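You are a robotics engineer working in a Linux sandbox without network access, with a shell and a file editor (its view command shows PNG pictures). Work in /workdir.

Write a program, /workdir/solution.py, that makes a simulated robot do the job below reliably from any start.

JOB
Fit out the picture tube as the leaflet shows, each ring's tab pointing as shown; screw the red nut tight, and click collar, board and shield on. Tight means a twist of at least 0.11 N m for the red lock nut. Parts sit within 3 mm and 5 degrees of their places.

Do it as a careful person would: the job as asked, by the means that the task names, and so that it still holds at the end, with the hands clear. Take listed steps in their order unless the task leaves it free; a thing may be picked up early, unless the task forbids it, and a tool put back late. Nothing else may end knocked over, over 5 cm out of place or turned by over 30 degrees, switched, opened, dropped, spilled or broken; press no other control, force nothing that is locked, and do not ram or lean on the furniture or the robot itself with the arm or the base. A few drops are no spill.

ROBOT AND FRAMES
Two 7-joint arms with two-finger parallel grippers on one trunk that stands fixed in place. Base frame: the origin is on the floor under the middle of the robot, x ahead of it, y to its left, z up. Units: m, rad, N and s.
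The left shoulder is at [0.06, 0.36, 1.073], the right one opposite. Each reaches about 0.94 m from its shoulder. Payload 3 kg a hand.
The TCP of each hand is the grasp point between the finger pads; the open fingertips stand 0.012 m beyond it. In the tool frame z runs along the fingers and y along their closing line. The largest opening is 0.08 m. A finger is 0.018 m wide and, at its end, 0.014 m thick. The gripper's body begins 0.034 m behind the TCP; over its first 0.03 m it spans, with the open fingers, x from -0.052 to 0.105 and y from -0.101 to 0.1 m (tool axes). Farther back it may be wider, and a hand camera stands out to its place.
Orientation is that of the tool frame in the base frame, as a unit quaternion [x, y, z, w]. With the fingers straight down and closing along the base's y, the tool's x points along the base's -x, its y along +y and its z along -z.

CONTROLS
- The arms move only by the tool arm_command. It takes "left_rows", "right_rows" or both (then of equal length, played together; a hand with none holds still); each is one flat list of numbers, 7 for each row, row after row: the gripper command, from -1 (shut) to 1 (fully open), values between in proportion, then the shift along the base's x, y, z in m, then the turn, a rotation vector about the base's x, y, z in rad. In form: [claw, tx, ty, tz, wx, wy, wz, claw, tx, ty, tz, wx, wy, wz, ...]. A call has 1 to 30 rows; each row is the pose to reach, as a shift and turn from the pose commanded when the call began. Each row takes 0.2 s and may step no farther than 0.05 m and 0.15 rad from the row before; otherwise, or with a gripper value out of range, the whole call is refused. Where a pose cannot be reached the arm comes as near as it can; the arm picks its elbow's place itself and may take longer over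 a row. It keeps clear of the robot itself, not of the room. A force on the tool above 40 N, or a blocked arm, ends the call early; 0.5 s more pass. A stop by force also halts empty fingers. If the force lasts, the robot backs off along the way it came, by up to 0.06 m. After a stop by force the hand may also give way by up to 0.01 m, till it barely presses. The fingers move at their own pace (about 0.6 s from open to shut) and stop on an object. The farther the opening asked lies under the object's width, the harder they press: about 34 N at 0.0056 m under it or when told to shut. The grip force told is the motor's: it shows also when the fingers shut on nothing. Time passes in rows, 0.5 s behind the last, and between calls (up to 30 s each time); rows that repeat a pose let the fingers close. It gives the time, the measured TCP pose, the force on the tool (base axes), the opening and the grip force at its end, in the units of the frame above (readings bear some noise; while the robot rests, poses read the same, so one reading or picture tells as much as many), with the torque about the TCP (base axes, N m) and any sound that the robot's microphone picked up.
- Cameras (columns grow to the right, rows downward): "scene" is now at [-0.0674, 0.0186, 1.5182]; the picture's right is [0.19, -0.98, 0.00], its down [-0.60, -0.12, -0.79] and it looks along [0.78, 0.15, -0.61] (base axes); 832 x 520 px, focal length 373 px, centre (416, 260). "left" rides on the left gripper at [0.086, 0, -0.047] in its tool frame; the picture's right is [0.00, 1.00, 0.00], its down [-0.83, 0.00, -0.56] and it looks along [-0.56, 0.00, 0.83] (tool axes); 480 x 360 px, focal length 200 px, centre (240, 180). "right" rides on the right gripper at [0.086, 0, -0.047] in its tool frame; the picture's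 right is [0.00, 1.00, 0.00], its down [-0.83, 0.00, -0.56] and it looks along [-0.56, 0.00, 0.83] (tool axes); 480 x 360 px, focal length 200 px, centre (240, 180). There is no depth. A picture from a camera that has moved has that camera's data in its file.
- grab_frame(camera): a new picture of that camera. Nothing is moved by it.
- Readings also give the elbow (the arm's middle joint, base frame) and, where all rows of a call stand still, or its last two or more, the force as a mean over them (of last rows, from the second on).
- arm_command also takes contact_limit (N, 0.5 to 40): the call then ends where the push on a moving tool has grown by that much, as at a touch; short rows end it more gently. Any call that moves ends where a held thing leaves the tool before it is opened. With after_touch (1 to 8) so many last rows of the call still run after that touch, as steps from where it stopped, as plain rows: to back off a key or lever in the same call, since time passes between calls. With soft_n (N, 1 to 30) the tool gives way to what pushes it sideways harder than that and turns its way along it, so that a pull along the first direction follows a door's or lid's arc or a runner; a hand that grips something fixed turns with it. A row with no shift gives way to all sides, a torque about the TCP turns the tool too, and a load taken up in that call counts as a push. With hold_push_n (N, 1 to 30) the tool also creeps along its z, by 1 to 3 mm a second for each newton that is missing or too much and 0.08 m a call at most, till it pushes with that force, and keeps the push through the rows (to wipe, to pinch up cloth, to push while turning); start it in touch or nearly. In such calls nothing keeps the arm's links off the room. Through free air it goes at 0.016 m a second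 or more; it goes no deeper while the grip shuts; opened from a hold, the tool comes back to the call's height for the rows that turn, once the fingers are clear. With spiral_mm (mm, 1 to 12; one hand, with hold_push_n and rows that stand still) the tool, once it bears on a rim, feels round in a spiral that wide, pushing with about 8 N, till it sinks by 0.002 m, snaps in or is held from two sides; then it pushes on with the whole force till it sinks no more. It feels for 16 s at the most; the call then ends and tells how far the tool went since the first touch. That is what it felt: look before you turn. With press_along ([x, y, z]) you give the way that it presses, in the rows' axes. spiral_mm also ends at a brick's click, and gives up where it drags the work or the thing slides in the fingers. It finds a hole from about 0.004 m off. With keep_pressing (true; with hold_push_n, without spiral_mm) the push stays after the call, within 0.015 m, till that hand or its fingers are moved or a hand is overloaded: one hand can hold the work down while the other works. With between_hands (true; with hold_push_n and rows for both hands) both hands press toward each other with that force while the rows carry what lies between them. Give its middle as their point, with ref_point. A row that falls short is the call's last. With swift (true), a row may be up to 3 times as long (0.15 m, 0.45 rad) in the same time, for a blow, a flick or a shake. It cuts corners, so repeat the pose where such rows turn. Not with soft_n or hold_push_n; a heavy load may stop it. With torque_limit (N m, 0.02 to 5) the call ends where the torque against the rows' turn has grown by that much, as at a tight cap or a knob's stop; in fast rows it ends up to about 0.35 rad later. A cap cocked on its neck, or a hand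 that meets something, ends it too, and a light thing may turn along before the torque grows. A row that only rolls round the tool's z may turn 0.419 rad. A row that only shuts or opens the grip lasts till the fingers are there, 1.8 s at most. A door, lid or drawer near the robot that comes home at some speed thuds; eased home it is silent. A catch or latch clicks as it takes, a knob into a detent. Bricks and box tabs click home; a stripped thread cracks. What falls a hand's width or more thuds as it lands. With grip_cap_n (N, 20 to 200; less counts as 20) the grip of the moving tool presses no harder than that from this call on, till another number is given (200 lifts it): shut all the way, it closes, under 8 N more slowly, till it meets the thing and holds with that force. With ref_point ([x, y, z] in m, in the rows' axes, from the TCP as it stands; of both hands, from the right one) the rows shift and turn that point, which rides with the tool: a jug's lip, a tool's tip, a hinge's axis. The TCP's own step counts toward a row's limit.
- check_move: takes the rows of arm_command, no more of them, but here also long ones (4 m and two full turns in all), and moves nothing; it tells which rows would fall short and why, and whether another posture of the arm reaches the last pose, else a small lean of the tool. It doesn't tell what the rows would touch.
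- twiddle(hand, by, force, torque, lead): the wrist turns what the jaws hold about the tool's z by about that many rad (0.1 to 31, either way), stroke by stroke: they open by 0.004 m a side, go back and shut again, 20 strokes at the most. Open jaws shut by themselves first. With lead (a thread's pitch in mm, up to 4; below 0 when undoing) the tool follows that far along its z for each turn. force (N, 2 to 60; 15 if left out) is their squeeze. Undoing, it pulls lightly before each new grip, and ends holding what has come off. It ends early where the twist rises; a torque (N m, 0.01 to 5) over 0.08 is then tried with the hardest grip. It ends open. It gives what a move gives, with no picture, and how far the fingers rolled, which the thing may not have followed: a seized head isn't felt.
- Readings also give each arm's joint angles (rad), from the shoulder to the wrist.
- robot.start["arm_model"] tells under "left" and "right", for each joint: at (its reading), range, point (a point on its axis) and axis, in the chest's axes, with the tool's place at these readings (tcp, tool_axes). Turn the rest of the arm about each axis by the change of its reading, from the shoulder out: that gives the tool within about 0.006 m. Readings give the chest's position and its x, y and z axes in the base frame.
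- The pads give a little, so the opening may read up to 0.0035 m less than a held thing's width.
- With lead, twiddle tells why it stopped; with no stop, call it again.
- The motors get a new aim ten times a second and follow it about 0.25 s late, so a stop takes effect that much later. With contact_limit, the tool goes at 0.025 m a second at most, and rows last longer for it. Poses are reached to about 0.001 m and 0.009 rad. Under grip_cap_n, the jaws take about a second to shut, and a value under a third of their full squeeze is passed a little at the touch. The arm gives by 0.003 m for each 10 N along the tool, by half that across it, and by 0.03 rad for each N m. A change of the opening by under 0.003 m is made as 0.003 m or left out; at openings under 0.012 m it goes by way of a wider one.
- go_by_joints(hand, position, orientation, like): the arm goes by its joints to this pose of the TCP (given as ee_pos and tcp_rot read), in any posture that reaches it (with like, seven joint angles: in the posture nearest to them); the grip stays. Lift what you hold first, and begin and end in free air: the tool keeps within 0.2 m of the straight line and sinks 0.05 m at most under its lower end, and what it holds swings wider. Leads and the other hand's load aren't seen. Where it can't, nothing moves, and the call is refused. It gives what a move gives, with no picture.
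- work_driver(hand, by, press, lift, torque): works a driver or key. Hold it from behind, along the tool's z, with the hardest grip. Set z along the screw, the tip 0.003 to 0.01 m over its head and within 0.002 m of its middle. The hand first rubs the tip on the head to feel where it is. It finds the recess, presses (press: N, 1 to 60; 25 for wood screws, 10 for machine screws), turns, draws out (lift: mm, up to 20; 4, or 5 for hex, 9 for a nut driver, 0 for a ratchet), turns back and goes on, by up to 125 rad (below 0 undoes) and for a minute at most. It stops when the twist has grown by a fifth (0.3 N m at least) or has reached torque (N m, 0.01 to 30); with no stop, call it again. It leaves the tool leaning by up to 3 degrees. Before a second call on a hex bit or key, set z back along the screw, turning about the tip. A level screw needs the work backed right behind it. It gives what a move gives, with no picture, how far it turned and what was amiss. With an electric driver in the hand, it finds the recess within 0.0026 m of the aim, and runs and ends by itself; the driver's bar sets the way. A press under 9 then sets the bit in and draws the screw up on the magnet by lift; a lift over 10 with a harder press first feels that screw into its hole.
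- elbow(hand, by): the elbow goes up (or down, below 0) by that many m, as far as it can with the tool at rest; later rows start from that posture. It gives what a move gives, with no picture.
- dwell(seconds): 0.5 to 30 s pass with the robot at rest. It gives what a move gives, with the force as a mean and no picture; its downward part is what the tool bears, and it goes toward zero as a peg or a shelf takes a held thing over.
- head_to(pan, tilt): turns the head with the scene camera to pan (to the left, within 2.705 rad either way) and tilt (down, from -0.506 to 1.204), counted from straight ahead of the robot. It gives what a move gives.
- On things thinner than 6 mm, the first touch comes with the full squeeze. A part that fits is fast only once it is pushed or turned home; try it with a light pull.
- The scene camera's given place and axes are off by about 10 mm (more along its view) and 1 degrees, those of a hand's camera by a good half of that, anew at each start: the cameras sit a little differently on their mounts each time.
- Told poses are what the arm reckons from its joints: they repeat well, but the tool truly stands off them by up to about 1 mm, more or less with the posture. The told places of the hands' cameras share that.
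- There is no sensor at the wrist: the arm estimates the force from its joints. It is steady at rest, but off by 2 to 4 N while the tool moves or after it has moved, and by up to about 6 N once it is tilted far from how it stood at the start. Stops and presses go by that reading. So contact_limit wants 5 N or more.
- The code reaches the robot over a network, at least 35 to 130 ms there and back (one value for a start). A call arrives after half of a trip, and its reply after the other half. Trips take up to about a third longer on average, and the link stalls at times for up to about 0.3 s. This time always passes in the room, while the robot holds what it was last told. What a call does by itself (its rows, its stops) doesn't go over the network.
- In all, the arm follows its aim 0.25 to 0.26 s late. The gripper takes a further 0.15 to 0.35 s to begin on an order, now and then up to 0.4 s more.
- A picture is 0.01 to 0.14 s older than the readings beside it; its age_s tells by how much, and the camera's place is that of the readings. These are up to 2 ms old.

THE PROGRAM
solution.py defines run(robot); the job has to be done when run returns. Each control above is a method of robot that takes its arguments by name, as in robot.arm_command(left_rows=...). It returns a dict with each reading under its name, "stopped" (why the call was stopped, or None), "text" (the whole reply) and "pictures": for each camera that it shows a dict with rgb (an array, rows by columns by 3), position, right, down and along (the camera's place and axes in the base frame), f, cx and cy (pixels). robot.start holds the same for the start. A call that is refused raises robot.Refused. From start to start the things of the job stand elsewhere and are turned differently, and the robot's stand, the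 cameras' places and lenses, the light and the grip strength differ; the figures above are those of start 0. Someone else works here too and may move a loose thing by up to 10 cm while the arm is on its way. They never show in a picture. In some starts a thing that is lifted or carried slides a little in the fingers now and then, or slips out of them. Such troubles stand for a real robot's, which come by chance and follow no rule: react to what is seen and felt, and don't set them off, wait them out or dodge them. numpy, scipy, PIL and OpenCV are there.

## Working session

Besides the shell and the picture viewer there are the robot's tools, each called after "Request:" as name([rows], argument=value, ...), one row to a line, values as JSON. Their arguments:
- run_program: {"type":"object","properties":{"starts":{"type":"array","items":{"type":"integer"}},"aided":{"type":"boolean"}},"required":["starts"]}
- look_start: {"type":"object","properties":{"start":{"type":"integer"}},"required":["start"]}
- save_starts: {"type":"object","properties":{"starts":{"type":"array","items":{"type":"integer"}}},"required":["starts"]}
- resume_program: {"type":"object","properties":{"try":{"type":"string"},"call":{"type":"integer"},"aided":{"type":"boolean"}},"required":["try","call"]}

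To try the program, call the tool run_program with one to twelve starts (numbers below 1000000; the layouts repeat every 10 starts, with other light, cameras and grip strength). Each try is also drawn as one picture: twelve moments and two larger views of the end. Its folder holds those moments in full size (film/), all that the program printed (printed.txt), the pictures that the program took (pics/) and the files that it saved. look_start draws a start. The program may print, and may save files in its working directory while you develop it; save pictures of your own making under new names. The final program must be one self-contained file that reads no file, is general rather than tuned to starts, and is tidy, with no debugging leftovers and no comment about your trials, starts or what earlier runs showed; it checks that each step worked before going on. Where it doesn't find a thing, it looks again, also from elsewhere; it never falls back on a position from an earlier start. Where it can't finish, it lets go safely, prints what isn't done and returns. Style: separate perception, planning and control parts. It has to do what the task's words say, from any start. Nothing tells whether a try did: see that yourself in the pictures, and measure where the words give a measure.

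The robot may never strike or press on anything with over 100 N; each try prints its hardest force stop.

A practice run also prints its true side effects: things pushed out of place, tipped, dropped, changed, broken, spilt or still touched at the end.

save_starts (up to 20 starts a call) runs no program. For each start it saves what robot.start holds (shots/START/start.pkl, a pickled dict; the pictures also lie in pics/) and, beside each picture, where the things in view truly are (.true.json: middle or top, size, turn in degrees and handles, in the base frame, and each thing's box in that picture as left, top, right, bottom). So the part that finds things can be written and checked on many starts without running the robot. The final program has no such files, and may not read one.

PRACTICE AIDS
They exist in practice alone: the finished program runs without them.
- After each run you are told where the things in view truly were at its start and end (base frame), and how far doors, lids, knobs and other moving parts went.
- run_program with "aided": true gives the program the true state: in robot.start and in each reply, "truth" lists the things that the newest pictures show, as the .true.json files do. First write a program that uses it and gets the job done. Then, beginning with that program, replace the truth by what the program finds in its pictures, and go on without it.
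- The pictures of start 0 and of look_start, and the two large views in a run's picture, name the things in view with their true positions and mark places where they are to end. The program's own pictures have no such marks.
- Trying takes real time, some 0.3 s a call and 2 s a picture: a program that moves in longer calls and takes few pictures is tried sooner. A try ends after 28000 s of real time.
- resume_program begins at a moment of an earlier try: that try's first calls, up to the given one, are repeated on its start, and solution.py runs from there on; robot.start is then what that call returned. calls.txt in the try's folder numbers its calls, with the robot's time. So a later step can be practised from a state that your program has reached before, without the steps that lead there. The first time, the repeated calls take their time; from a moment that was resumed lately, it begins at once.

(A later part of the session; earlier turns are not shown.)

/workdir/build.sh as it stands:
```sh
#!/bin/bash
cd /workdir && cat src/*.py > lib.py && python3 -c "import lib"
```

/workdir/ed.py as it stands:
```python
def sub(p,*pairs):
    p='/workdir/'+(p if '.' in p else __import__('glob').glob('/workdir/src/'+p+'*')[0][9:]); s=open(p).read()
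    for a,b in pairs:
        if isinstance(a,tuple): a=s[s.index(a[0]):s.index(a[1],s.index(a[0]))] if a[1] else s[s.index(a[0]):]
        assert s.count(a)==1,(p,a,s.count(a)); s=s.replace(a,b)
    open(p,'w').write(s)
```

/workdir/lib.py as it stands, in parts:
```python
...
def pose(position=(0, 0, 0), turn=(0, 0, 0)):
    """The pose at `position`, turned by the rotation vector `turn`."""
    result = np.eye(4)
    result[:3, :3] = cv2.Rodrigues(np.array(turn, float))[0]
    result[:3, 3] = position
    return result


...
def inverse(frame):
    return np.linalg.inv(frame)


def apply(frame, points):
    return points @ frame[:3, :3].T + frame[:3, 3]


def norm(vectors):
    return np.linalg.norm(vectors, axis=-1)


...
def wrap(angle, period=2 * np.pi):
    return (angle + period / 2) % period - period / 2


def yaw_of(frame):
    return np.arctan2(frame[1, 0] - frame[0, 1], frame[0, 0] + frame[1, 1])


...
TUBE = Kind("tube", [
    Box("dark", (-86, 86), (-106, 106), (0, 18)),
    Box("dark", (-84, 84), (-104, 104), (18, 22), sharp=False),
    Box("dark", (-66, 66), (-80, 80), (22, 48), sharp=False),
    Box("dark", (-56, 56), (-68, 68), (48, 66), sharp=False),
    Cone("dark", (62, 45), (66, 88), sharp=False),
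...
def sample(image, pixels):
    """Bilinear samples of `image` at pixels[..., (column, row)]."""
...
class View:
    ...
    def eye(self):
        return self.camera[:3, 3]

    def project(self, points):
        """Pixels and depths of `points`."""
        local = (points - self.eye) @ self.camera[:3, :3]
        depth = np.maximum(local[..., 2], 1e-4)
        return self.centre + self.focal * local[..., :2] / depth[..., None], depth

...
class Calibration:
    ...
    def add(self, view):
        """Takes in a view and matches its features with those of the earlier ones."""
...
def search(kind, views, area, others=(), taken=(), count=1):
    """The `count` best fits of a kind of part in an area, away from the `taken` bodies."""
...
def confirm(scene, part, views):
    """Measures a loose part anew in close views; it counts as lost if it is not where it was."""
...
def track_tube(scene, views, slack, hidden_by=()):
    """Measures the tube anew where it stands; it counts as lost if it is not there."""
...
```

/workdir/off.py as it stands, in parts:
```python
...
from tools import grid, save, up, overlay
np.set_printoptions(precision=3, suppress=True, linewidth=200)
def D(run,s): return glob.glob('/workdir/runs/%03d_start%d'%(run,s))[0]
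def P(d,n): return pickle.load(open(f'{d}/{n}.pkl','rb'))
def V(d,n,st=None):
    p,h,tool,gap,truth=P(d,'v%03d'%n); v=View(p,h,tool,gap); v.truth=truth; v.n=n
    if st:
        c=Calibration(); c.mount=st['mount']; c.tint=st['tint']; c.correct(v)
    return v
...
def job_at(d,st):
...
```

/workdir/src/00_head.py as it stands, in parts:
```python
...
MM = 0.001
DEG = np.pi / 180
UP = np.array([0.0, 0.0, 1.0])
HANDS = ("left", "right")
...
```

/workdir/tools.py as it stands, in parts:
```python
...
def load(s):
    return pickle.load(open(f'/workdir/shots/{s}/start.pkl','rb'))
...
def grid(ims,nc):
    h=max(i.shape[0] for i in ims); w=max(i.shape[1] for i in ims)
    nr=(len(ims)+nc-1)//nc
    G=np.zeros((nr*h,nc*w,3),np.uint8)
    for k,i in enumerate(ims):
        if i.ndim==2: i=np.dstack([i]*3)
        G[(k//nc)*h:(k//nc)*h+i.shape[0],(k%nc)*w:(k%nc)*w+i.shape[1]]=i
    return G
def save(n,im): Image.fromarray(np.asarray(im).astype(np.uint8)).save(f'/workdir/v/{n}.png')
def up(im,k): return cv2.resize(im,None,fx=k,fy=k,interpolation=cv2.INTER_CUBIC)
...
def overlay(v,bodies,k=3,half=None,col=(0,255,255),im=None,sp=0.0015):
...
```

```bash
cd /workdir; awk '$1>=126 && $1<=270' runs/019_start0/log.txt | sed 's/  */ /g; s/arm_com //; s/.contact_limit.: 6/cl/' | cut -c1-220
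```

```text
 138 c77 confirm v28 board [963.7, 205.9, 857.5] y-53 t0 ERR [ 1.7 -0.1 -2.2] yaw 0 tilt 0 | 0.51/0.78 0.48/0.81 0.46/0.76 0.47/0.76
 138 c77 ATTEMPT yoke
 138 c77 APPROACH yoke
 151 c82 confirm v30 yoke [704.2, 437.9, 862.7] y137 t5 ERR [-0. 0.5 -0.4] yaw 0 tilt 4 | 0.65/0.58 0.69/0.71 0.68/0.71 0.66/0.58 0.69/0.70 0.70/0.71
 151 c82 TAKE yoke left yaw 150 lean 0 cost 1.9 goal [0.695, 0.163, 0.962]
 158 c87 l {cl} [708.9, 432.2, 943.5] F [-0.4, 0.7, -0.4] gap 0.0429 J3 0.079 []
 162 c91 held_pose v31 yoke [704.4, 436.7, 910.1] y134 t3 ERR [-0.1 0.2 0.1] yaw -1 tilt 4 d[-2. -0.1 -0.1 0. -1.3 2.8] | 0.74/0.60 0.73/0.62
 162 c91 LINE_UP
 167 c93 held_pose v32 yoke [694.2, 162.9, 1094.7] y-166 t0 ERR [ 0. -0. -0.3] yaw -0 tilt 1 d[-0.2 0. -0.1 -0. -0.3 0.1] | 0.65/0.58 0.65/0.60
 167 c93 track_tube v32 [695.7, 164.2, 858.4] y-166 t0 ERR [ 0.6 0.3 -1.6] yaw 0 tilt 0 | 0.60/0.76
 168 c94 PUT_ON
 174 c95 l {cl} [695.7, 163.5, 1044.5] F [0.8, 1.1, -1.9] gap 0.0285 J3 0.122 ['stopped in row 27 (left hand): TOUCH']
 177 c98 fitted_pose v33 yoke [695.5, 164.2, 963.2] y-165 t1 ERR [ 0.4 0.9 -0.8] yaw 0 tilt 0 off[-0. -0.1 0.8 0.6 -0.2 0.8] | 0.75/0.61 0.75/0.66 0.73/0.67 0.72/0.66
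 177 c98 APPROACH board
 177 c98 ATTEMPT purple ring
 177 c98 APPROACH purple ring
 185 c102 confirm v35 purple ring [692.3, -17.8, 875.1] y180 t0 ERR [-0.2 0.2 -0.8] yaw -0 tilt 0 | 0.77/0.92 0.80/0.92 0.56/0.91 0.56/0.91
 185 c102 TAKE purple ring left yaw 225 lean 18 cost 1.3 goal [0.696, 0.164, 1.002]
 192 c107 l {cl} [694.5, -15.7, 885.7] F [-0.3, -0.1, 1.4] gap 0.0565 J3 0.126 []
 196 c111 held_pose v36 purple ring [692.6, -18.2, 922.6] y179 t1 ERR [ 0.1 -0.2 -0.3] yaw -1 tilt 0 d[ 0.3 0.2 -0. -0.2 -0.7 0.5] | 0.87/0.90 0.86/0.88
 196 c111 LINE_UP
 201 c113 held_pose v37 purple ring [694.7, 165.1, 1086.7] y105 t0 ERR [-0.2 0.3 -1.2] yaw -0 tilt 1 d[-0.1 -0. 0.1 0. 0.3 -0.2] | 0.89/0.75 0.88/0.74
 201 c113 track_tube v37 [695.1, 164.3, 858.4] y-166 t0 ERR [-0.1 0.4 -1.6] yaw 0 tilt 0 | 0.65/0.73
 205 c116 PUT_ON
 208 c117 l {cl} [697.3, 162.4, 1047.9] F [0.6, -0.3, -0.2] gap 0.0415 J3 0.178 ['stopped in row 11 (left hand): TOUCH']
 214 c118 l {'hold_push_n': 8, 'spiral_mm': 4} [699.5, 161.2, 1039.4] F [-4.0, -1.2, 2.1] gap 0.0415 J3 0.175 ['the left tool went since the first touch: [0.0022, -0.0007, -0.0008]', 'stopped in row 10 (left hand): it sa
 214 c119 l {cl} [699.5, 161.2, 1039.4] F [-4.0, -1.2, 2.2] gap 0.0415 J3 0.175 []
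 217 c122 fitted_pose v38 purple ring [695.0, 164.2, 1005.0] y108 t0 ERR [-1.4 0.3 1.2] yaw 0 tilt 0 off[ 0.1 -0.2 2.6 0.2 0.3 4. ] | 0.90/0.86 0.84/0.87 0.85/0.88 0.87/0.87
 220 c124 fitted_pose v39 purple ring [695.1, 164.3, 1005.1] y108 t0 ERR [-1.2 0.3 1.2] yaw 0 tilt 0 off[ 0.2 -0.1 2.7 0.1 0.5 3.8] | 0.85/0.90 0.88/0.92 0.88/0.91 0.85/0.91
 225 c126 fitted_pose v40 purple ring [695.1, 164.2, 1005.0] y108 t1 ERR [-1.2 0.3 1.1] yaw 0 tilt 0 off[ 0.3 -0.2 2.6 -0. 0.6 3.9] | 0.85/0.84 0.84/0.88 0.84/0.87 0.86/0.87
 225 c126 FAILED the purple ring is not in its place
 225 c126 RECOVER
 228 c127 ATTEMPT purple ring
 228 c127 TURN_TAB purple ring
 235 c130 l {cl} [686.2, 199.0, 1012.9] F [-1.1, 0.6, 2.4] gap 0.0405 J3 0.248 []
 239 c134 fitted_pose v41 purple ring [695.1, 164.4, 1004.9] y105 t1 ERR [-0.8 0.7 1. ] yaw -1 tilt 0 off[ 0.2 0.1 2.5 -0.1 0.8 0.2] | 0.86/0.84 0.85/0.91 0.83/0.91 0.37/0.42
 242 c136 fitted_pose v42 purple ring [695.2, 164.4, 1004.9] y105 t1 ERR [-0.7 0.6 1.1] yaw -1 tilt 0 off[ 0.4 0. 2.5 -0. 0.8 0.5] | 0.87/0.83 0.85/0.90 0.84/0.90 0.87/0.91
 246 c138 fitted_pose v43 purple ring [696.0, 163.7, 1004.4] y106 t0 ERR [-0. -0.1 0.5] yaw -0 tilt 0 off[ 1.2 -0.7 2. 0.1 0. 1.5] | 0.80/0.76 0.84/0.88 0.83/0.88 0.01/0.22
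 246 c138 ATTEMPT spacer
 246 c138 APPROACH spacer
 259 c143 confirm v45 spacer [760.1, -17.6, 875.0] y1 t0 ERR [ 0.1 0.4 -0.9] yaw 0 tilt 0 | 0.85/0.95 0.87/0.95 0.80/0.93 0.82/0.94
 259 c143 TAKE spacer left yaw 210 lean 18 cost 1.1 goal [0.695, 0.164, 1.007]
 264 c147 l {cl} [757.9, -19.1, 886.1] F [-0.7, -0.3, -0.4] gap 0.0531 J3 0.274 []
 269 c151 held_pose v46 spacer [759.9, -16.3, 922.6] y1 t1 ERR [-0.1 1.7 -0.3] yaw 0 tilt 0 d[-0.6 0. -0.3 0.1 0.2 0. ] | 0.43/0.73 0.53/0.62
 269 c151 LINE_UP
```

```bash
cd /workdir; cat > errs.py <<'E'
import re,glob,sys,numpy as np,collections
np.set_printoptions(precision=1,suppress=True,linewidth=200)
for f in sorted(sum([glob.glob('runs/%s_start*/log.txt'%r) for r in sys.argv[1:]],[])):
    E=collections.defaultdict(list); first=True
    for l in open(f):
        m=re.search(r'(confirm|held_pose|track_tube|fitted_pose) v\d+ ([a-z ]*)\[.*ERR \[(.*?)\]',l)
        if m and 'LOST' not in l and 'NONE' not in l:
            k=m[1][:4]+' '+m[2].strip().split(' ')[-1][:4]
            if m[1]=='track_tube' and first: k='GAUGE'; first=False
            E[k].append(np.array(m[3].split(),float))
    print(f[5:-8],' '.join('%s:%.1f'%(k,np.median(v,0)[2]) for k,v in E.items() if not k.startswith(('held','trac'))))
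E
python3 errs.py 018 019
```

```text
018_start1 GAUGE:-1.5 conf coil:-0.6
018_start5 GAUGE:-0.8 conf coil:0.1 fitt coil:-0.5 conf yoke:0.3 fitt yoke:-0.5 conf ring:0.8 fitt ring:0.3 conf spac:0.6 fitt spac:0.1 conf nut:0.3 fitt nut:-1.2
018_start7 GAUGE:-1.0 conf coil:-1.0 fitt coil:-1.1 conf boar:-1.3 conf yoke:-0.7 fitt yoke:-0.7 conf ring:0.5 fitt ring:-0.5 conf spac:-0.3 fitt spac:0.2 conf nut:0.0 fitt nut:-0.1
018_start9 GAUGE:-1.6 conf coil:-0.9 fitt coil:-1.4 conf yoke:-0.6 fitt yoke:-0.0 conf ring:-1.0 fitt ring:-0.2 conf spac:-1.6 fitt spac:-1.7 conf nut:-1.0
019_start0 GAUGE:-1.6 conf yoke:-1.0 conf coil:-0.5 fitt coil:-1.1 conf boar:-2.2 fitt yoke:-0.8 conf ring:-1.0 fitt ring:1.1 conf spac:-0.9 fitt spac:0.3 conf nut:0.3 fitt nut:-0.5 conf coll:0.9
019_start21 GAUGE:-2.0 conf coil:-1.0 fitt coil:-1.3
019_start3 GAUGE:-2.0 conf coil:-1.3 fitt coil:-1.2
019_start8 GAUGE:-1.0 conf yoke:0.3 conf coil:0.0 fitt coil:-0.6 conf boar:0.0 fitt yoke:1.2 conf ring:1.3 fitt ring:0.6 conf spac:-0.2 fitt spac:0.7 conf nut:0.7 fitt nut:0.1 conf coll:1.3 fitt coll:1.6 conf shie:-0.2
```

```bash
cd /workdir; cat > t.py <<'E'
from off import *
d=D(19,8); st,_=P(d,'track_tube017') if glob.glob(d+'/track_tube017.pkl') else P(d,sorted(glob.glob(d+'/track_tube*'))[0].split('/')[-1][:-4])
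print(st['mount'])
vs=[V(d,n,st) for n in (11,12,92)]
save('a',grid([up(v.rgb[150:],2) for v in vs],1))
E
python3 t.py
```

```text
{'left': array([ 0.002, -0.003,  0.006, -0.006, -0.011,  0.004]), 'right': array([-0.007,  0.001, -0.005,  0.006,  0.006,  0.   ])}
```

View /workdir/v/a.png

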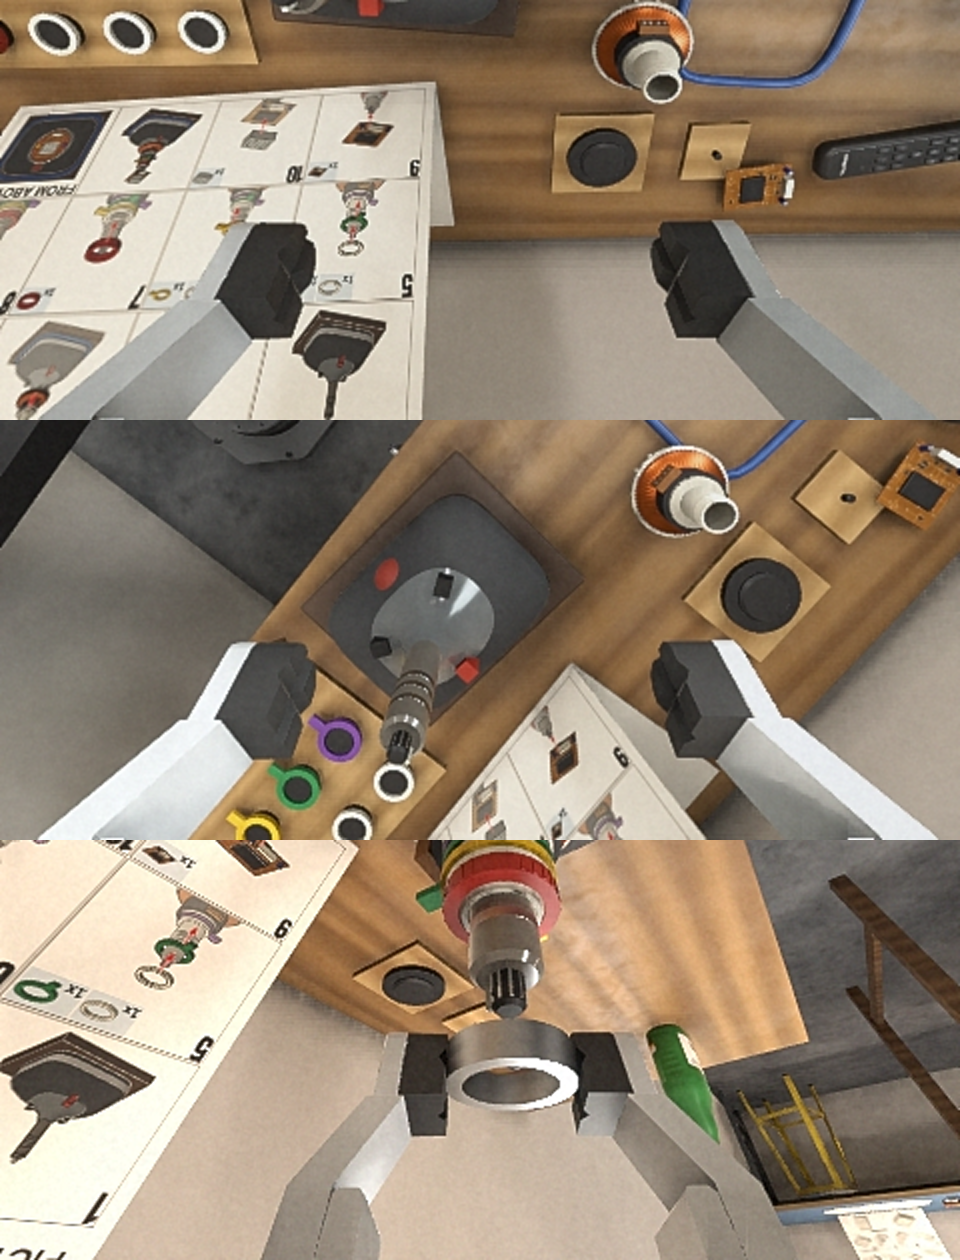

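```bash
cd /workdir; cat > t_fing.py <<'E'
from off import *
import os
out=[];ims=[]
for d in sorted(glob.glob('/workdir/runs/01[789]_start*')):
    f=sorted(glob.glob(d+'/track_tube*'))
    if not f: continue
    st,_=P(d,f[0].split('/')[-1][:-4])
    vs=[V(d,n,st) for n in range(1,15)]
    for h in HANDS:
        mine=[v for v in vs if v.hand==h]
        v=mine[-1]; rgb=np.median([m.rgb for m in mine],0).astype(np.uint8)
        res=0.0001
        row=[]
        for side in(-1,1):
            y,z=np.meshgrid(side*np.arange(0.034,0.064,res),np.arange(0.018,-0.018,-res))
            pts=apply(v.tool,np.dstack([0*y+0.009,y,z]))
            row.append(cv2.remap(rgb,*np.float32(v.project(pts)[0]).transpose(2,0,1),cv2.INTER_CUBIC))
        out.append((d[-11:],h,row,v.gap))
pickle.dump(out,open('/tmp/fing.pkl','wb'))
for n,h,row,g in out[8:20]:
    for im in row:
        im=im.copy(); im[::20,::20]=(0,255,255); im[180,::4]=(255,0,0); im[::4,60]=(255,0,0); ims.append(im[::1,::1])
save('a',cv2.resize(grid(ims,8),None,fx=.6,fy=.6,interpolation=cv2.INTER_AREA))
print([(n,h,g) for n,h,_,g in out[8:20]])
E
python3 t_fing.py
```

```text
[('/018_start5', 'left', 0.0799), ('/018_start5', 'right', 0.0799), ('/018_start7', 'left', 0.0799), ('/018_start7', 'right', 0.0799), ('/018_start9', 'left', 0.0799), ('/018_start9', 'right', 0.0799), ('/019_start0', 'left', 0.08), ('/019_start0', 'right', 0.08), ('019_start21', 'left', 0.0801), ('019_start21', 'right', 0.0801), ('/019_start3', 'left', 0.08), ('/019_start3', 'right', 0.08)]
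```

View /workdir/v/a.png

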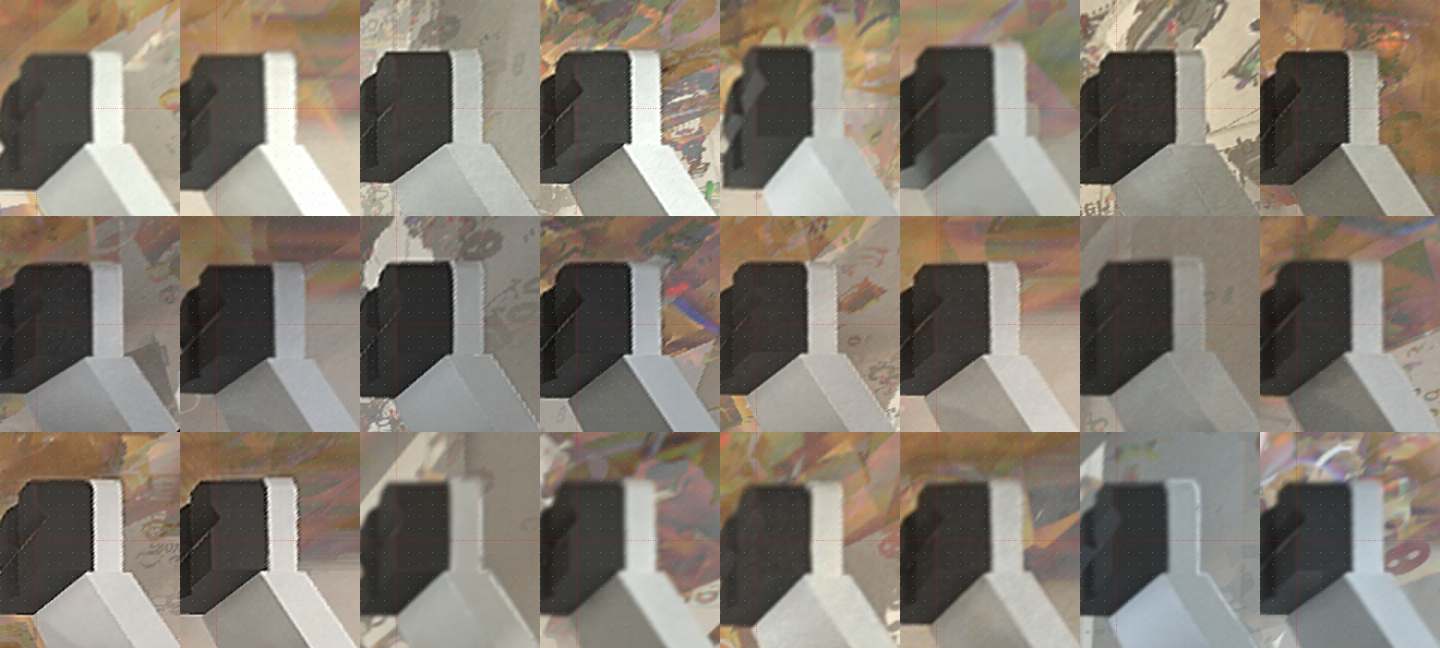

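```bash
cd /workdir; cat > t.py <<'E'
from off import *
out=pickle.load(open('/tmp/fing.pkl','rb')); R=[]
for n,h,row,g in out:
    r=[]
    for im in row:
        grey=im.mean(2)
        def edge(p):
            p=ndimage.gaussian_filter1d(p,2); s=np.gradient(p); i=s.argmax(); w=np.maximum(s-0.3*s[i],0); w[np.abs(np.arange(len(p))-i)>12]=0
            return (w*np.arange(len(p))).sum()/w.sum()
        y=34+0.1*(110+edge(grey[120:220,110:185].mean(0)))
        z=18-0.1*(120-edge(grey[40:121,80:130].mean(1)[::-1]))
        r+=[y,z]
    R.append([(r[2]-r[0])/2,(r[0]+r[2])/2,(r[1]+r[3])/2,r[1]-r[3]])
    print(n,h,np.round(R[-1],2))
print(np.mean(R,0),np.std(R,0))
E
python3 t.py
```

```text
/017_start1 left [-0.53 48.66  9.66 -0.07]
/017_start1 right [ 0.12 49.41 10.67  0.14]
/017_start5 left [-0.47 48.73  9.95 -0.01]
/017_start5 right [ 0.18 49.14 10.02 -0.12]
/017_start9 left [ 0.29 49.66 10.21  0.35]
/017_start9 right [-0.36 49.35  9.91  0.12]
/018_start1 left [-0.35 48.8   9.87  0.11]
/018_start1 right [-0.11 49.22 11.09  0.26]
/018_start5 left [-0.59 48.78  9.04  0.1 ]
/018_start5 right [-0.1  49.27  9.53 -0.18]
/018_start7 left [ 0.15 49.59 10.34 -0.07]
/018_start7 right [-0.58 49.41  9.54  0.  ]
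/018_start9 left [ 0.14 49.54 10.07  0.39]
/018_start9 right [-0.12 49.39 10.36  0.06]
/019_start0 left [ 0.18 48.76 10.27  0.29]
/019_start0 right [-0.1  49.36 10.65 -0.09]
019_start21 left [-0.46 49.11 10.12  0.01]
019_start21 right [-0.41 48.58  9.76 -0.23]
/019_start3 left [-0.01 49.19  9.44 -0.42]
/019_start3 right [ 0.34 49.03  9.61 -0.13]
/019_start8 left [ 0.85 48.7   8.74 -0.49]
/019_start8 right [-0.03 48.68  8.96 -0.44]
[-0.089 49.107  9.9   -0.017] [0.352 0.334 0.56  0.237]
```

```bash
cd /workdir; awk '$1>=655 && $1<=730' runs/019_start8/log.txt | sed 's/  */ /g; s/arm_com //; s/.contact_limit.: 6/cl/' | cut -c1-220;  awk '$1>=622 && $1<=668' runs/019_start0/log.txt | sed 's/  */ /g; s/arm_com //; s/.contact_limit.: 6/cl/' | cut -c1-220
```

```text
 662 c333 confirm v88 collar [684.8, -233.0, 876.1] y-0 t0 ERR [ 0.8 -0. 0.6] yaw 0 tilt 0 | 0.81/0.95 0.83/0.95 0.80/0.95 0.80/0.95
 662 c333 TAKE collar right yaw 60 lean -10 cost 2.6 goal [0.673, 0.146, 1.039]
 667 c336 r {cl} [684.4, -234.4, 889.7] F [-3.2, 1.7, 2.6] gap 0.0456 J3 -0.099 []
 671 c340 held_pose v89 collar [685.0, -233.6, 922.8] y-1 t0 ERR [-0. -0.6 0.3] yaw 0 tilt 0 d[-0.7 -0.1 -0.7 0.1 -0.3 -0. ] | 0.88/0.96 0.88/0.96
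 671 c340 LINE_UP
 674 c342 held_pose v90 collar [672.7, 145.1, 1086.3] y-6 t0 ERR [-0.3 -0.9 0.8] yaw 0 tilt 1 d[ 0.3 -0.1 -0.2 0.1 0. -0. ] | 0.42/0.92 0.40/0.92
 674 c342 track_tube v90 [673.8, 146.3, 859.0] y-6 t0 ERR [ 1. -0.5 -1. ] yaw 0 tilt 0 | 0.57/0.65
 676 c343 PUT_ON
 678 c344 r {cl} [672.7, 145.8, 1062.6] F [-2.9, 1.7, 1.1] gap 0.0306 J3 -0.042 ['stopped in row 9 (right hand): TOUCH']
 684 c345 r {'hold_push_n': 15, 'spiral_mm': 4} [672.5, 145.2, 1054.2] F [-0.8, 0.6, 2.2] gap 0.0303 J3 -0.037 ['the right tool went since the first touch: [-0.0003, -0.0004, -0.0003]', 'stopped in row 10 (right hand): i
 684 c346 r {cl} [672.6, 145.2, 1054.1] F [-1.0, 0.0, 6.5] gap 0.0303 J3 -0.037 []
 687 c347 r {'hold_push_n': 29} [672.2, 145.4, 1052.1] F [-3.3, 0.0, 29.2] gap 0.0303 J3 -0.035 []
 689 c349 r {'contact_limit': 9} [672.2, 145.3, 1054.4] F [-2.1, 1.3, 0.4] gap 0.0303 J3 -0.033 []
 692 c351 LINE_UP
 693 c353 held_pose v91 collar [674.3, 146.6, 1088.5] y-6 t1 ERR [ 1.4 0.6 -0. ] yaw 0 tilt 2 d[-1.7 0.1 -1.4 0.1 0.4 -0. ] | 0.28/0.93 0.33/0.33
 693 c353 track_tube v91 [673.8, 146.4, 859.0] y-6 t0 ERR [ 1. -0.4 -1. ] yaw 0 tilt 0 | 0.58/0.66
 696 c356 PUT_ON
 698 c357 r {cl} [672.3, 144.9, 1072.8] F [-1.3, 2.3, 2.2] gap 0.0303 J3 -0.021 ['stopped in row 6 (right hand): TOUCH']
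 701 c358 r {'hold_push_n': 15, 'spiral_mm': 4} [672.1, 145.0, 1052.4] F [-3.0, 2.4, 3.3] gap 0.0303 J3 -0.017 ['the right tool went since the first touch: [0.0002, 0.0001, -0.0202]', 'stopped in row 10 (right hand): it 
 702 c359 r {cl} [672.1, 145.0, 1052.3] F [-3.3, 1.8, 6.6] gap 0.0303 J3 -0.017 []
 704 c360 r {'hold_push_n': 29} [672.2, 145.0, 1052.0] F [-5.7, -0.2, 28.5] gap 0.0303 J3 -0.016 []
 706 c362 r {'contact_limit': 9} [672.6, 145.2, 1053.9] F [-3.1, 1.0, 1.7] gap 0.0303 J3 -0.014 []
 709 c364 LINE_UP
 710 c366 held_pose v92 collar [674.0, 145.4, 1087.3] y-6 t0 ERR [ 1. 0.4 -0.2] yaw 0 tilt 1 dNONE | -0.02/0.96 0.29/0.36
 710 c366 track_tube v92 [673.9, 146.5, 859.0] y-6 t0 ERR [ 1. -0.3 -1. ] yaw 0 tilt 0 | 0.58/0.67
 713 c369 PUT_ON
 715 c370 r {cl} [672.1, 145.2, 1060.4] F [-1.7, 1.6, 1.7] gap 0.0303 J3 -0.003 ['stopped in row 9 (right hand): TOUCH']
 720 c371 r {'hold_push_n': 15, 'spiral_mm': 4} [672.5, 145.2, 1052.5] F [-3.1, 1.0, 2.8] gap 0.0303 J3 -0.002 ['the right tool went since the first touch: [0.0003, 0.0002, 0.0001]', 'stopped in row 10 (right hand): it s
 721 c372 r {cl} [672.5, 145.4, 1052.4] F [-2.4, 1.1, 6.2] gap 0.0303 J3 -0.002 []
 723 c373 r {'hold_push_n': 29} [672.6, 145.4, 1052.1] F [-5.8, -1.8, 29.5] gap 0.0303 J3 0.002 []
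 725 c375 r {'contact_limit': 9} [672.5, 145.5, 1054.3] F [-3.9, 2.0, 1.6] gap 0.0303 J3 0.002 []
 728 c377 FAILED the collar does not go on
 728 c377 RECOVER
 730 c378 SET_DOWN
 628 c319 confirm v87 collar [691.2, -218.1, 876.4] y-1 t0 ERR [ 0.2 -0.1 0.9] yaw 0 tilt 0 | 0.84/0.93 0.83/0.93 0.76/0.93 0.77/0.92
 628 c319 TAKE collar left yaw 315 lean -18 cost 2.9 goal [0.695, 0.164, 1.038]
 633 c322 l {cl} [689.0, -215.9, 891.0] F [0.8, 0.5, 0.9] gap 0.0451 J3 0.195 []
 638 c326 held_pose v88 collar [691.2, -217.8, 924.1] y-1 t0 ERR [-0.8 0.3 0.6] yaw 0 tilt 0 dNONE | -0.13/0.88 -0.26/0.45
 638 c326 LINE_UP
 642 c328 held_pose v89 collar [695.1, 164.6, 1086.4] y-6 t0 ERR [0. 0.6 0.9] yaw 0 tilt 1 dNONE | -0.13/0.93 0.46/0.30
 642 c328 track_tube v89 [696.1, 163.3, 858.4] y-166 t0 ERR [ 1. -0.7 -1.6] yaw 0 tilt 0 | 0.66/0.70
 645 c331 PUT_ON
 647 c332 l {cl} [693.7, 165.9, 1077.5] F [-0.8, 0.3, 1.3] gap 0.0301 J3 0.199 ['stopped in row 6 (left hand): TOUCH']
 650 c333 l {'hold_push_n': 15, 'spiral_mm': 4} [693.7, 166.2, 1056.9] F [-0.4, 1.0, 0.9] gap 0.0301 J3 0.202 ['the left tool went since the first touch: [-0.0005, 0.0004, -0.0205]', 'stopped in row 10 (left hand): it sa
 652 c334 l {cl} [693.6, 166.2, 1056.9] F [-0.5, 1.1, 0.3] gap 0.0301 J3 0.202 ['stopped in row 1 (left hand): TOUCH']
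 654 c335 l {'hold_push_n': 29} [693.2, 166.3, 1052.8] F [-5.1, 1.7, 29.6] gap 0.0304 J3 0.206 ['heard: snap']
 658 c339 fitted_pose v90 collar None off | -0.23/0.64 -0.16/0.23 0.09/0.30 0.00/0.22
 660 c341 fitted_pose v91 collar None off | 0.06/0.68 0.02/0.69 0.07/0.30 0.10/0.30
 665 c343 fitted_pose v92 collar None off | 0.13/0.68 0.13/0.68 0.14/0.28 0.18/0.25
 665 c343 FAILED the collar is not in its place
 665 c343 RECOVER
 668 c344 ATTEMPT collar
 668 c344 FIND collar
```

```bash
cd /workdir; cat > t.py <<'E'
from off import *
ims=[]
for s,names in((0,['090','091','092']),(8,['105','106','107'])):
    d=D(19,s)
    for n in names:
        st,(ix,g,vs)=P(d,'fitted_pose'+n); v=V(d,vs[-1],st)
        c=v.project(g[:3,3])[0]
        ims.append(up(cv2.getRectSubPix(v.rgb,(110,110),tuple(np.float32(c).tolist())),4))
save('a',grid(ims,3))
E
python3 t.py
```

```text
(no output)
```

View /workdir/v/a.png

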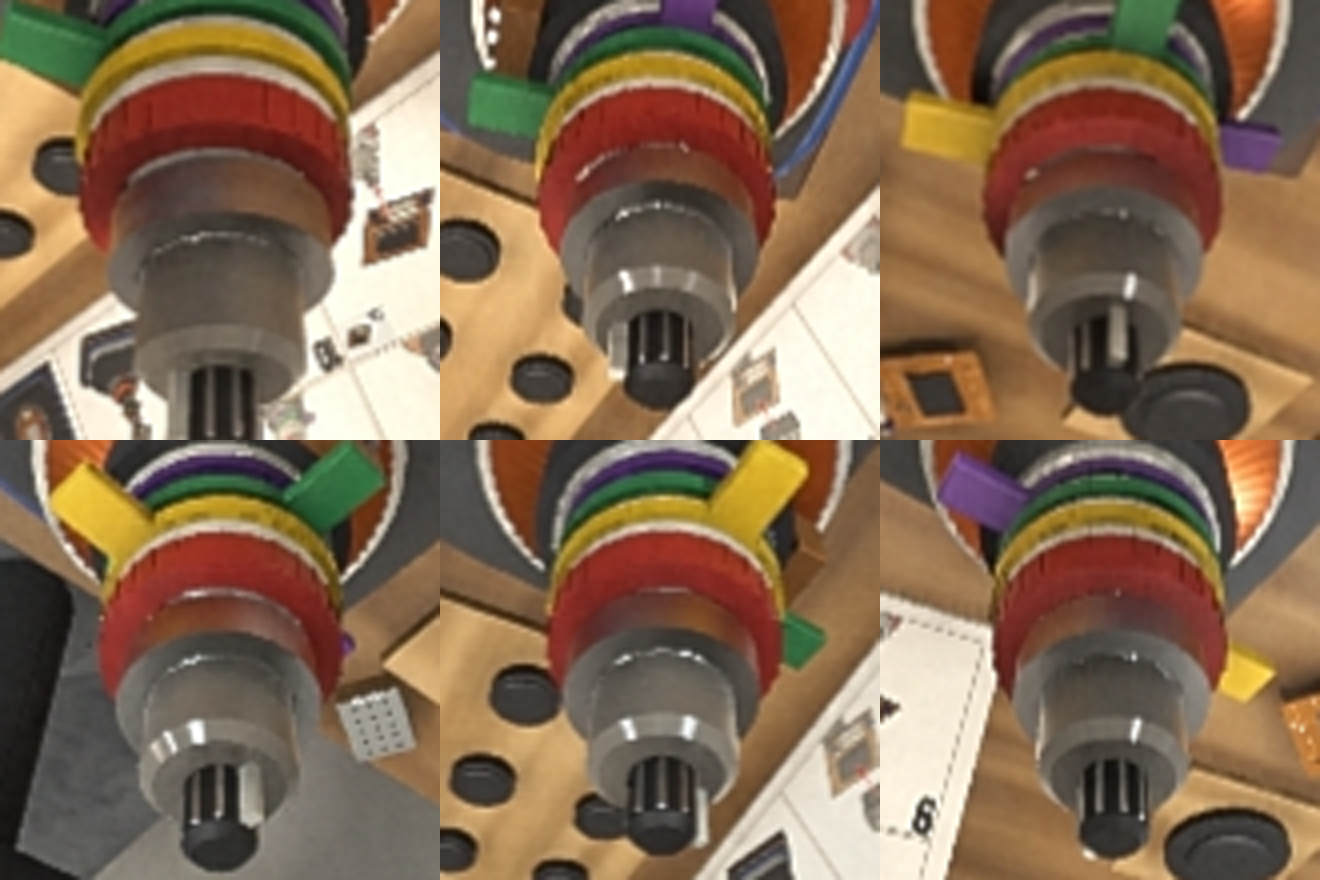

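```bash
cd /workdir; cat > t.py <<'E'
from ed import sub
sub('30',('''class Calibration:
    """Finds how the hand cameras truly sit, from points that several views share."""
''','''def pad_corners(views, mount):
    """The outer tip corners of a hand's black finger pads, as a camera on about that mount shows them.

    Returns their places in the camera's told frame and the slopes of the rays to them.
    """
    view, grey = views[0], np.median([view.smooth.sum(2) for view in views], 0)
    to_told = inverse(view.told) @ view.tool

    def slopes(points):
        local = apply(inverse(mount) @ to_told, points)
        return local[..., :2] / local[..., 2:]

    def edge(corner, outward, beside):
        steps = np.arange(-35, 36) * 0.1 * MM
        strip = corner + np.multiply.outer(steps, outward)[:, None] + np.outer(np.linspace(2, 6, 9) * MM, beside)
        rise = np.gradient(sample(grey, view.centre + view.focal * slopes(strip)).mean(1))
        weights = np.maximum(rise - 0.4 * rise.max(), 0) + 1e-9
        return np.average(steps, weights=weights) * outward
    corners, seen = [], []
    for outward in np.array([(0, -1, 0), (0, 1, 0)]):
        corner = np.array([9.0, 0, 9.9]) * MM + (view.gap / 2 + 9.1 * MM) * outward
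        corners.append(apply(to_told, corner))
        seen.append(slopes(corner + edge(corner, outward, -UP) + edge(corner, UP, -outward)))
    return np.array(corners), np.array(seen)


class Calibration:
    """Finds how the hand cameras truly sit, from points that several views share and from the fingers."""
'''),
('''    def solve(self):
''','''    def _pad_terms(self, hand, mount):
        """What the sight of a hand's finger pads adds to the normal equations for its camera's mount."""
        views, mount = [view for view in self.views if view.hand == hand], pose(mount[:3], mount[3:])
        corners, slopes = pad_corners(views, mount)
        local = apply(inverse(mount), corners)
        by_point = np.concatenate([np.tile(np.eye(2), (2, 1, 1)), -slopes[..., None]], 2) / self.PAD_SPREAD
        by_camera = np.concatenate([-by_point, np.cross(by_point, local[:, None])], 2).reshape(4, 6)
        return by_camera.T @ by_camera, by_camera.T @ np.einsum("nki,ni->nk", by_point, local).ravel()

    def solve(self):
'''),
('''    ARM_SPREAD = np.array([0.4 * MM] * 3 + [0.06 * DEG] * 3)
''','''    ARM_SPREAD = np.array([0.4 * MM] * 3 + [0.06 * DEG] * 3)
    PAD_SPREAD = 0.15 * MM
'''),
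('''            shared = np.zeros((tracks, count + 2, 6, 3))
''','''            for row, hand in enumerate(HANDS if scale < 1.2 and count > 10 else (), count):
                own[row], pull[row] = self._pad_terms(hand, state[row])
            shared = np.zeros((tracks, count + 2, 6, 3))
'''))
E
python3 t.py; ./build.sh; cat > t_cal.py <<'E'
from off import *
import sys
res={}
for d in sorted(glob.glob('/workdir/runs/01[789]_start*')):
    f=sorted(glob.glob(d+'/track_tube*'))
    if not f: continue
    st,(ns,_)=P(d,f[0].split('/')[-1][:-4])
    c=Calibration(); n=ns[0]-1
    for k in range(1,n+1):
        c.add(V(d,k))
        if k==6: c.solve()
    c.solve()
    res[d]=(c.mount,c.tint)
    print(d[-11:],n,*[(c.mount[h]-st['mount'][h])/np.repeat([MM,DEG],3) for h in HANDS],flush=True)
pickle.dump(res,open('/tmp/mounts.pkl','wb'))
E
sed -i 's/precision=3/precision=2/' off.py; OMP_NUM_THREADS=1 python3 t_cal.py
```

```text
/017_start1 14 [ 0.53 -0.45 -0.59 -0.03  0.   -0.06] [-0.28  0.51 -0.34  0.    0.02 -0.06]
/017_start5 14 [ 0.5  -0.19 -0.62 -0.02  0.   -0.01] [-0.19  0.06 -0.1  -0.01  0.03 -0.01]
/017_start9 14 [-0.38  0.51  0.48  0.05 -0.01 -0.01] [ 0.32  0.19  0.39  0.02 -0.01 -0.01]
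/018_start1 14 [ 0.35 -0.29 -0.65 -0.03 -0.   -0.07] [-0.07  0.66 -0.94 -0.    0.01 -0.07]
/018_start5 14 [ 0.57 -0.71  0.27 -0.03 -0.   -0.04] [ 0.11 -0.11  0.54 -0.01  0.02 -0.02]
/018_start7 14 [ 0.04  0.52  0.5   0.03 -0.02  0.03] [ 0.55  0.02  0.76  0.   -0.02 -0.  ]
/018_start9 14 [-0.24  0.34  0.4   0.03 -0.01 -0.04] [ 0.12  0.46  0.08  0.02 -0.   -0.02]
/019_start0 14 [-0.27  0.02 -0.92  0.    0.03 -0.03] [ 0.07  0.57 -0.34  0.03  0.01 -0.03]
019_start21 14 [ 0.52  0.01 -0.41 -0.01 -0.02  0.01] [ 0.5  -0.41 -0.86 -0.03 -0.03  0.03]
/019_start3 14 [ 0.2  -0.27  0.44 -0.01 -0.02  0.02] [-0.27 -0.22  0.08  0.   -0.01  0.03]
/019_start8 14 [-0.68 -1.07  0.13 -0.07  0.03  0.06] [ 0.16 -0.82 -0.11 -0.01 -0.03  0.07]
```

```bash
cd /workdir; cat >> off.py <<'E'
TN = {'tube': 'picture tube', 'coil': 'blue degaussing coil', 'yoke': 'deflection yoke', 'purple ring': 'purple magnet ring', 'green ring': 'green magnet ring', 'yellow ring': 'yellow magnet ring', 'spacer': 'white spacer', 'nut': 'red lock nut', 'collar': 'steel neck collar', 'board': 'brown neck board', 'shield': 'tin shield', 'ring board': 'ring board'}
def err(kind,frame,truth):
    T=[t for t in truth or [] if t['name']==TN[kind.name]]
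    if not T or frame is None: return np.full(4,np.nan)
    m={'yoke':np.array([0,0,.035]),'tube':np.array([0,0,.108])}.get(kind.name,(kind.skin.min(0)+kind.skin.max(0))/2)
    c=apply(frame,m); t=min(T,key=lambda t:norm(t['centre']-c))
    return np.r_[(c-t['centre'])*1000, wrap(yaw_of(frame)-(t['yaw']-90)*DEG,kind.period)/DEG if kind.period else 0]
def steps(d,name): return [f.split('/')[-1][:-4] for f in sorted(glob.glob(f'{d}/{name}[0-9]*.pkl'))]
E
cat > t.py <<'E'
from off import *
M=pickle.load(open('/tmp/mounts.pkl','rb')); A=[[],[]];B=[[],[]]
for d in M:
    for k in (0,1):
        st,(ns,sl)=P(d,steps(d,'track_tube')[0])
        if k: st['mount']=M[d][0]
        j=job_at(d,st); vs=[V(d,n,st) for n in ns]; track_tube(j.scene,vs,sl); e=err(TUBE,j.scene.tube.frame,vs[0].truth); A[k].append(e)
        E=[]
        for s in steps(d,'confirm')[:8]:
            st,(ix,ns,old)=P(d,s)
            if k: st['mount']=M[d][0]
            j=job_at(d,st); p=j.scene.parts[ix]; vs=[V(d,n,st) for n in ns]; confirm(j.scene,p,vs); E.append(err(p.kind,p.frame,vs[0].truth))
        B[k]+=E
        print(d[-11:],k,e,np.nanmean(E,0) if E else '',flush=True)
for k in(0,1): print('tube',np.nanmean(A[k],0),np.nanstd(A[k],0),'parts',np.nanmean(B[k],0),np.nanstd(B[k],0))
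E
OMP_NUM_THREADS=1 python3 t.py 2>&1 | tail -26
```

```text
/017_start1 0 [ 0.67  0.11 -1.36  0.46] 
/017_start1 1 [ 0.3   0.47 -1.34  0.44] 
/017_start5 0 [ 0.62 -0.29 -1.43 -0.1 ] 
/017_start5 1 [ 0.5  -0.03 -1.46 -0.03] 
/017_start9 0 [-0.    0.2  -1.71 -0.31] 
/017_start9 1 [ 0.35 -0.09 -2.06 -0.27] 
/018_start1 0 [ 0.49  0.07 -1.53  0.4 ] [ 0.17 -0.78 -1.08  0.59]
/018_start1 1 [ 0.24  0.27 -1.48  0.41] [ 0.49 -0.61 -0.93  0.76]
/018_start5 0 [ 0.49 -0.14 -0.81 -0.18] [ 0.05 -0.51  0.59  0.09]
/018_start5 1 [ 0.43  0.16 -1.71 -0.12] [-0.06 -0.34  0.06  0.05]
/018_start7 0 [-1.39 -0.38 -1.    0.02] [-0.95 -0.52 -0.25 -0.16]
/018_start7 1 [-1.26  0.26 -1.69 -0.02] [-0.79 -0.25 -0.92 -0.15]
/018_start9 0 [ 0.18 -0.02 -1.65 -0.31] [ 0.72  0.46 -0.77 -0.3 ]
/018_start9 1 [ 0.48 -0.22 -2.26 -0.26] [ 0.63  0.54 -0.73 -0.22]
/019_start0 0 [ 0.07  0.4  -1.61  0.44] [ 0.59  0.56 -0.64  6.26]
/019_start0 1 [-0.37  0.44 -0.57  0.49] [0.51 0.66 0.12 6.33]
019_start21 0 [ 0.2   0.05 -2.    0.35] [-1.06 -0.04 -0.73  0.73]
019_start21 1 [ 0.28  0.47 -1.88  0.49] [-0.59 -0.27 -0.58  0.72]
/019_start3 0 [ 0.43  0.24 -2.02 -0.34] [-0.75 -0.2  -1.32 -0.22]
/019_start3 1 [ 0.54  0.27 -2.53 -0.37] [-0.69 -0.32 -1.81 -0.23]
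/019_start8 0 [ 0.05 -0.24 -1.05  0.03] [-0.04 -1.85 -0.09  0.66]
/019_start8 1 [-0.24 -1.04 -1.35  0.01] [-0.09 -1.47 -0.76  0.88]
tube [ 0.16  0.   -1.47  0.04] [0.54 0.23 0.37 0.31] parts [ 0.03 -0.37 -0.29  1.24] [0.86 1.02 0.78 7.74]
tube [ 0.11  0.09 -1.67  0.07] [0.52 0.42 0.5  0.31] parts [ 0.02 -0.19 -0.49  1.31] [0.76 0.92 0.73 7.76]
```

```bash
cd /workdir; sed -i 's/np.array(\[9.0, 0, 9.9\])/np.array([9.0, 0, 9.6])/' src/30_camera.py; ./build.sh; OMP_NUM_THREADS=1 python3 t_cal.py >/dev/null; cat > t.py <<'E'
from off import *
M=pickle.load(open('/tmp/mounts.pkl','rb')); ims=[]
for d in [D(19,0),D(19,21)]:
    st,(ns,sl)=P(d,steps(d,'track_tube')[0]); st['mount']=M[d][0]
    j=job_at(d,st); vs=[V(d,n,st) for n in ns]; track_tube(j.scene,vs,sl); f=j.scene.tube.frame; f[2,3]=0.86
    v=vs[1]; sh=[s for s in TUBE.shape if s.sharp]
    im=overlay(v,[(sh,f)],4,sp=0.003)
    c=(v.project(apply(f,UP*0.13))[0]*4).astype(int)
    ims.append(im[max(c[1]-560,0):c[1]+400,c[0]-360:c[0]+360])
save('a',grid(ims,2))
E
OMP_NUM_THREADS=1 python3 t.py
```

```text
(no output)
```

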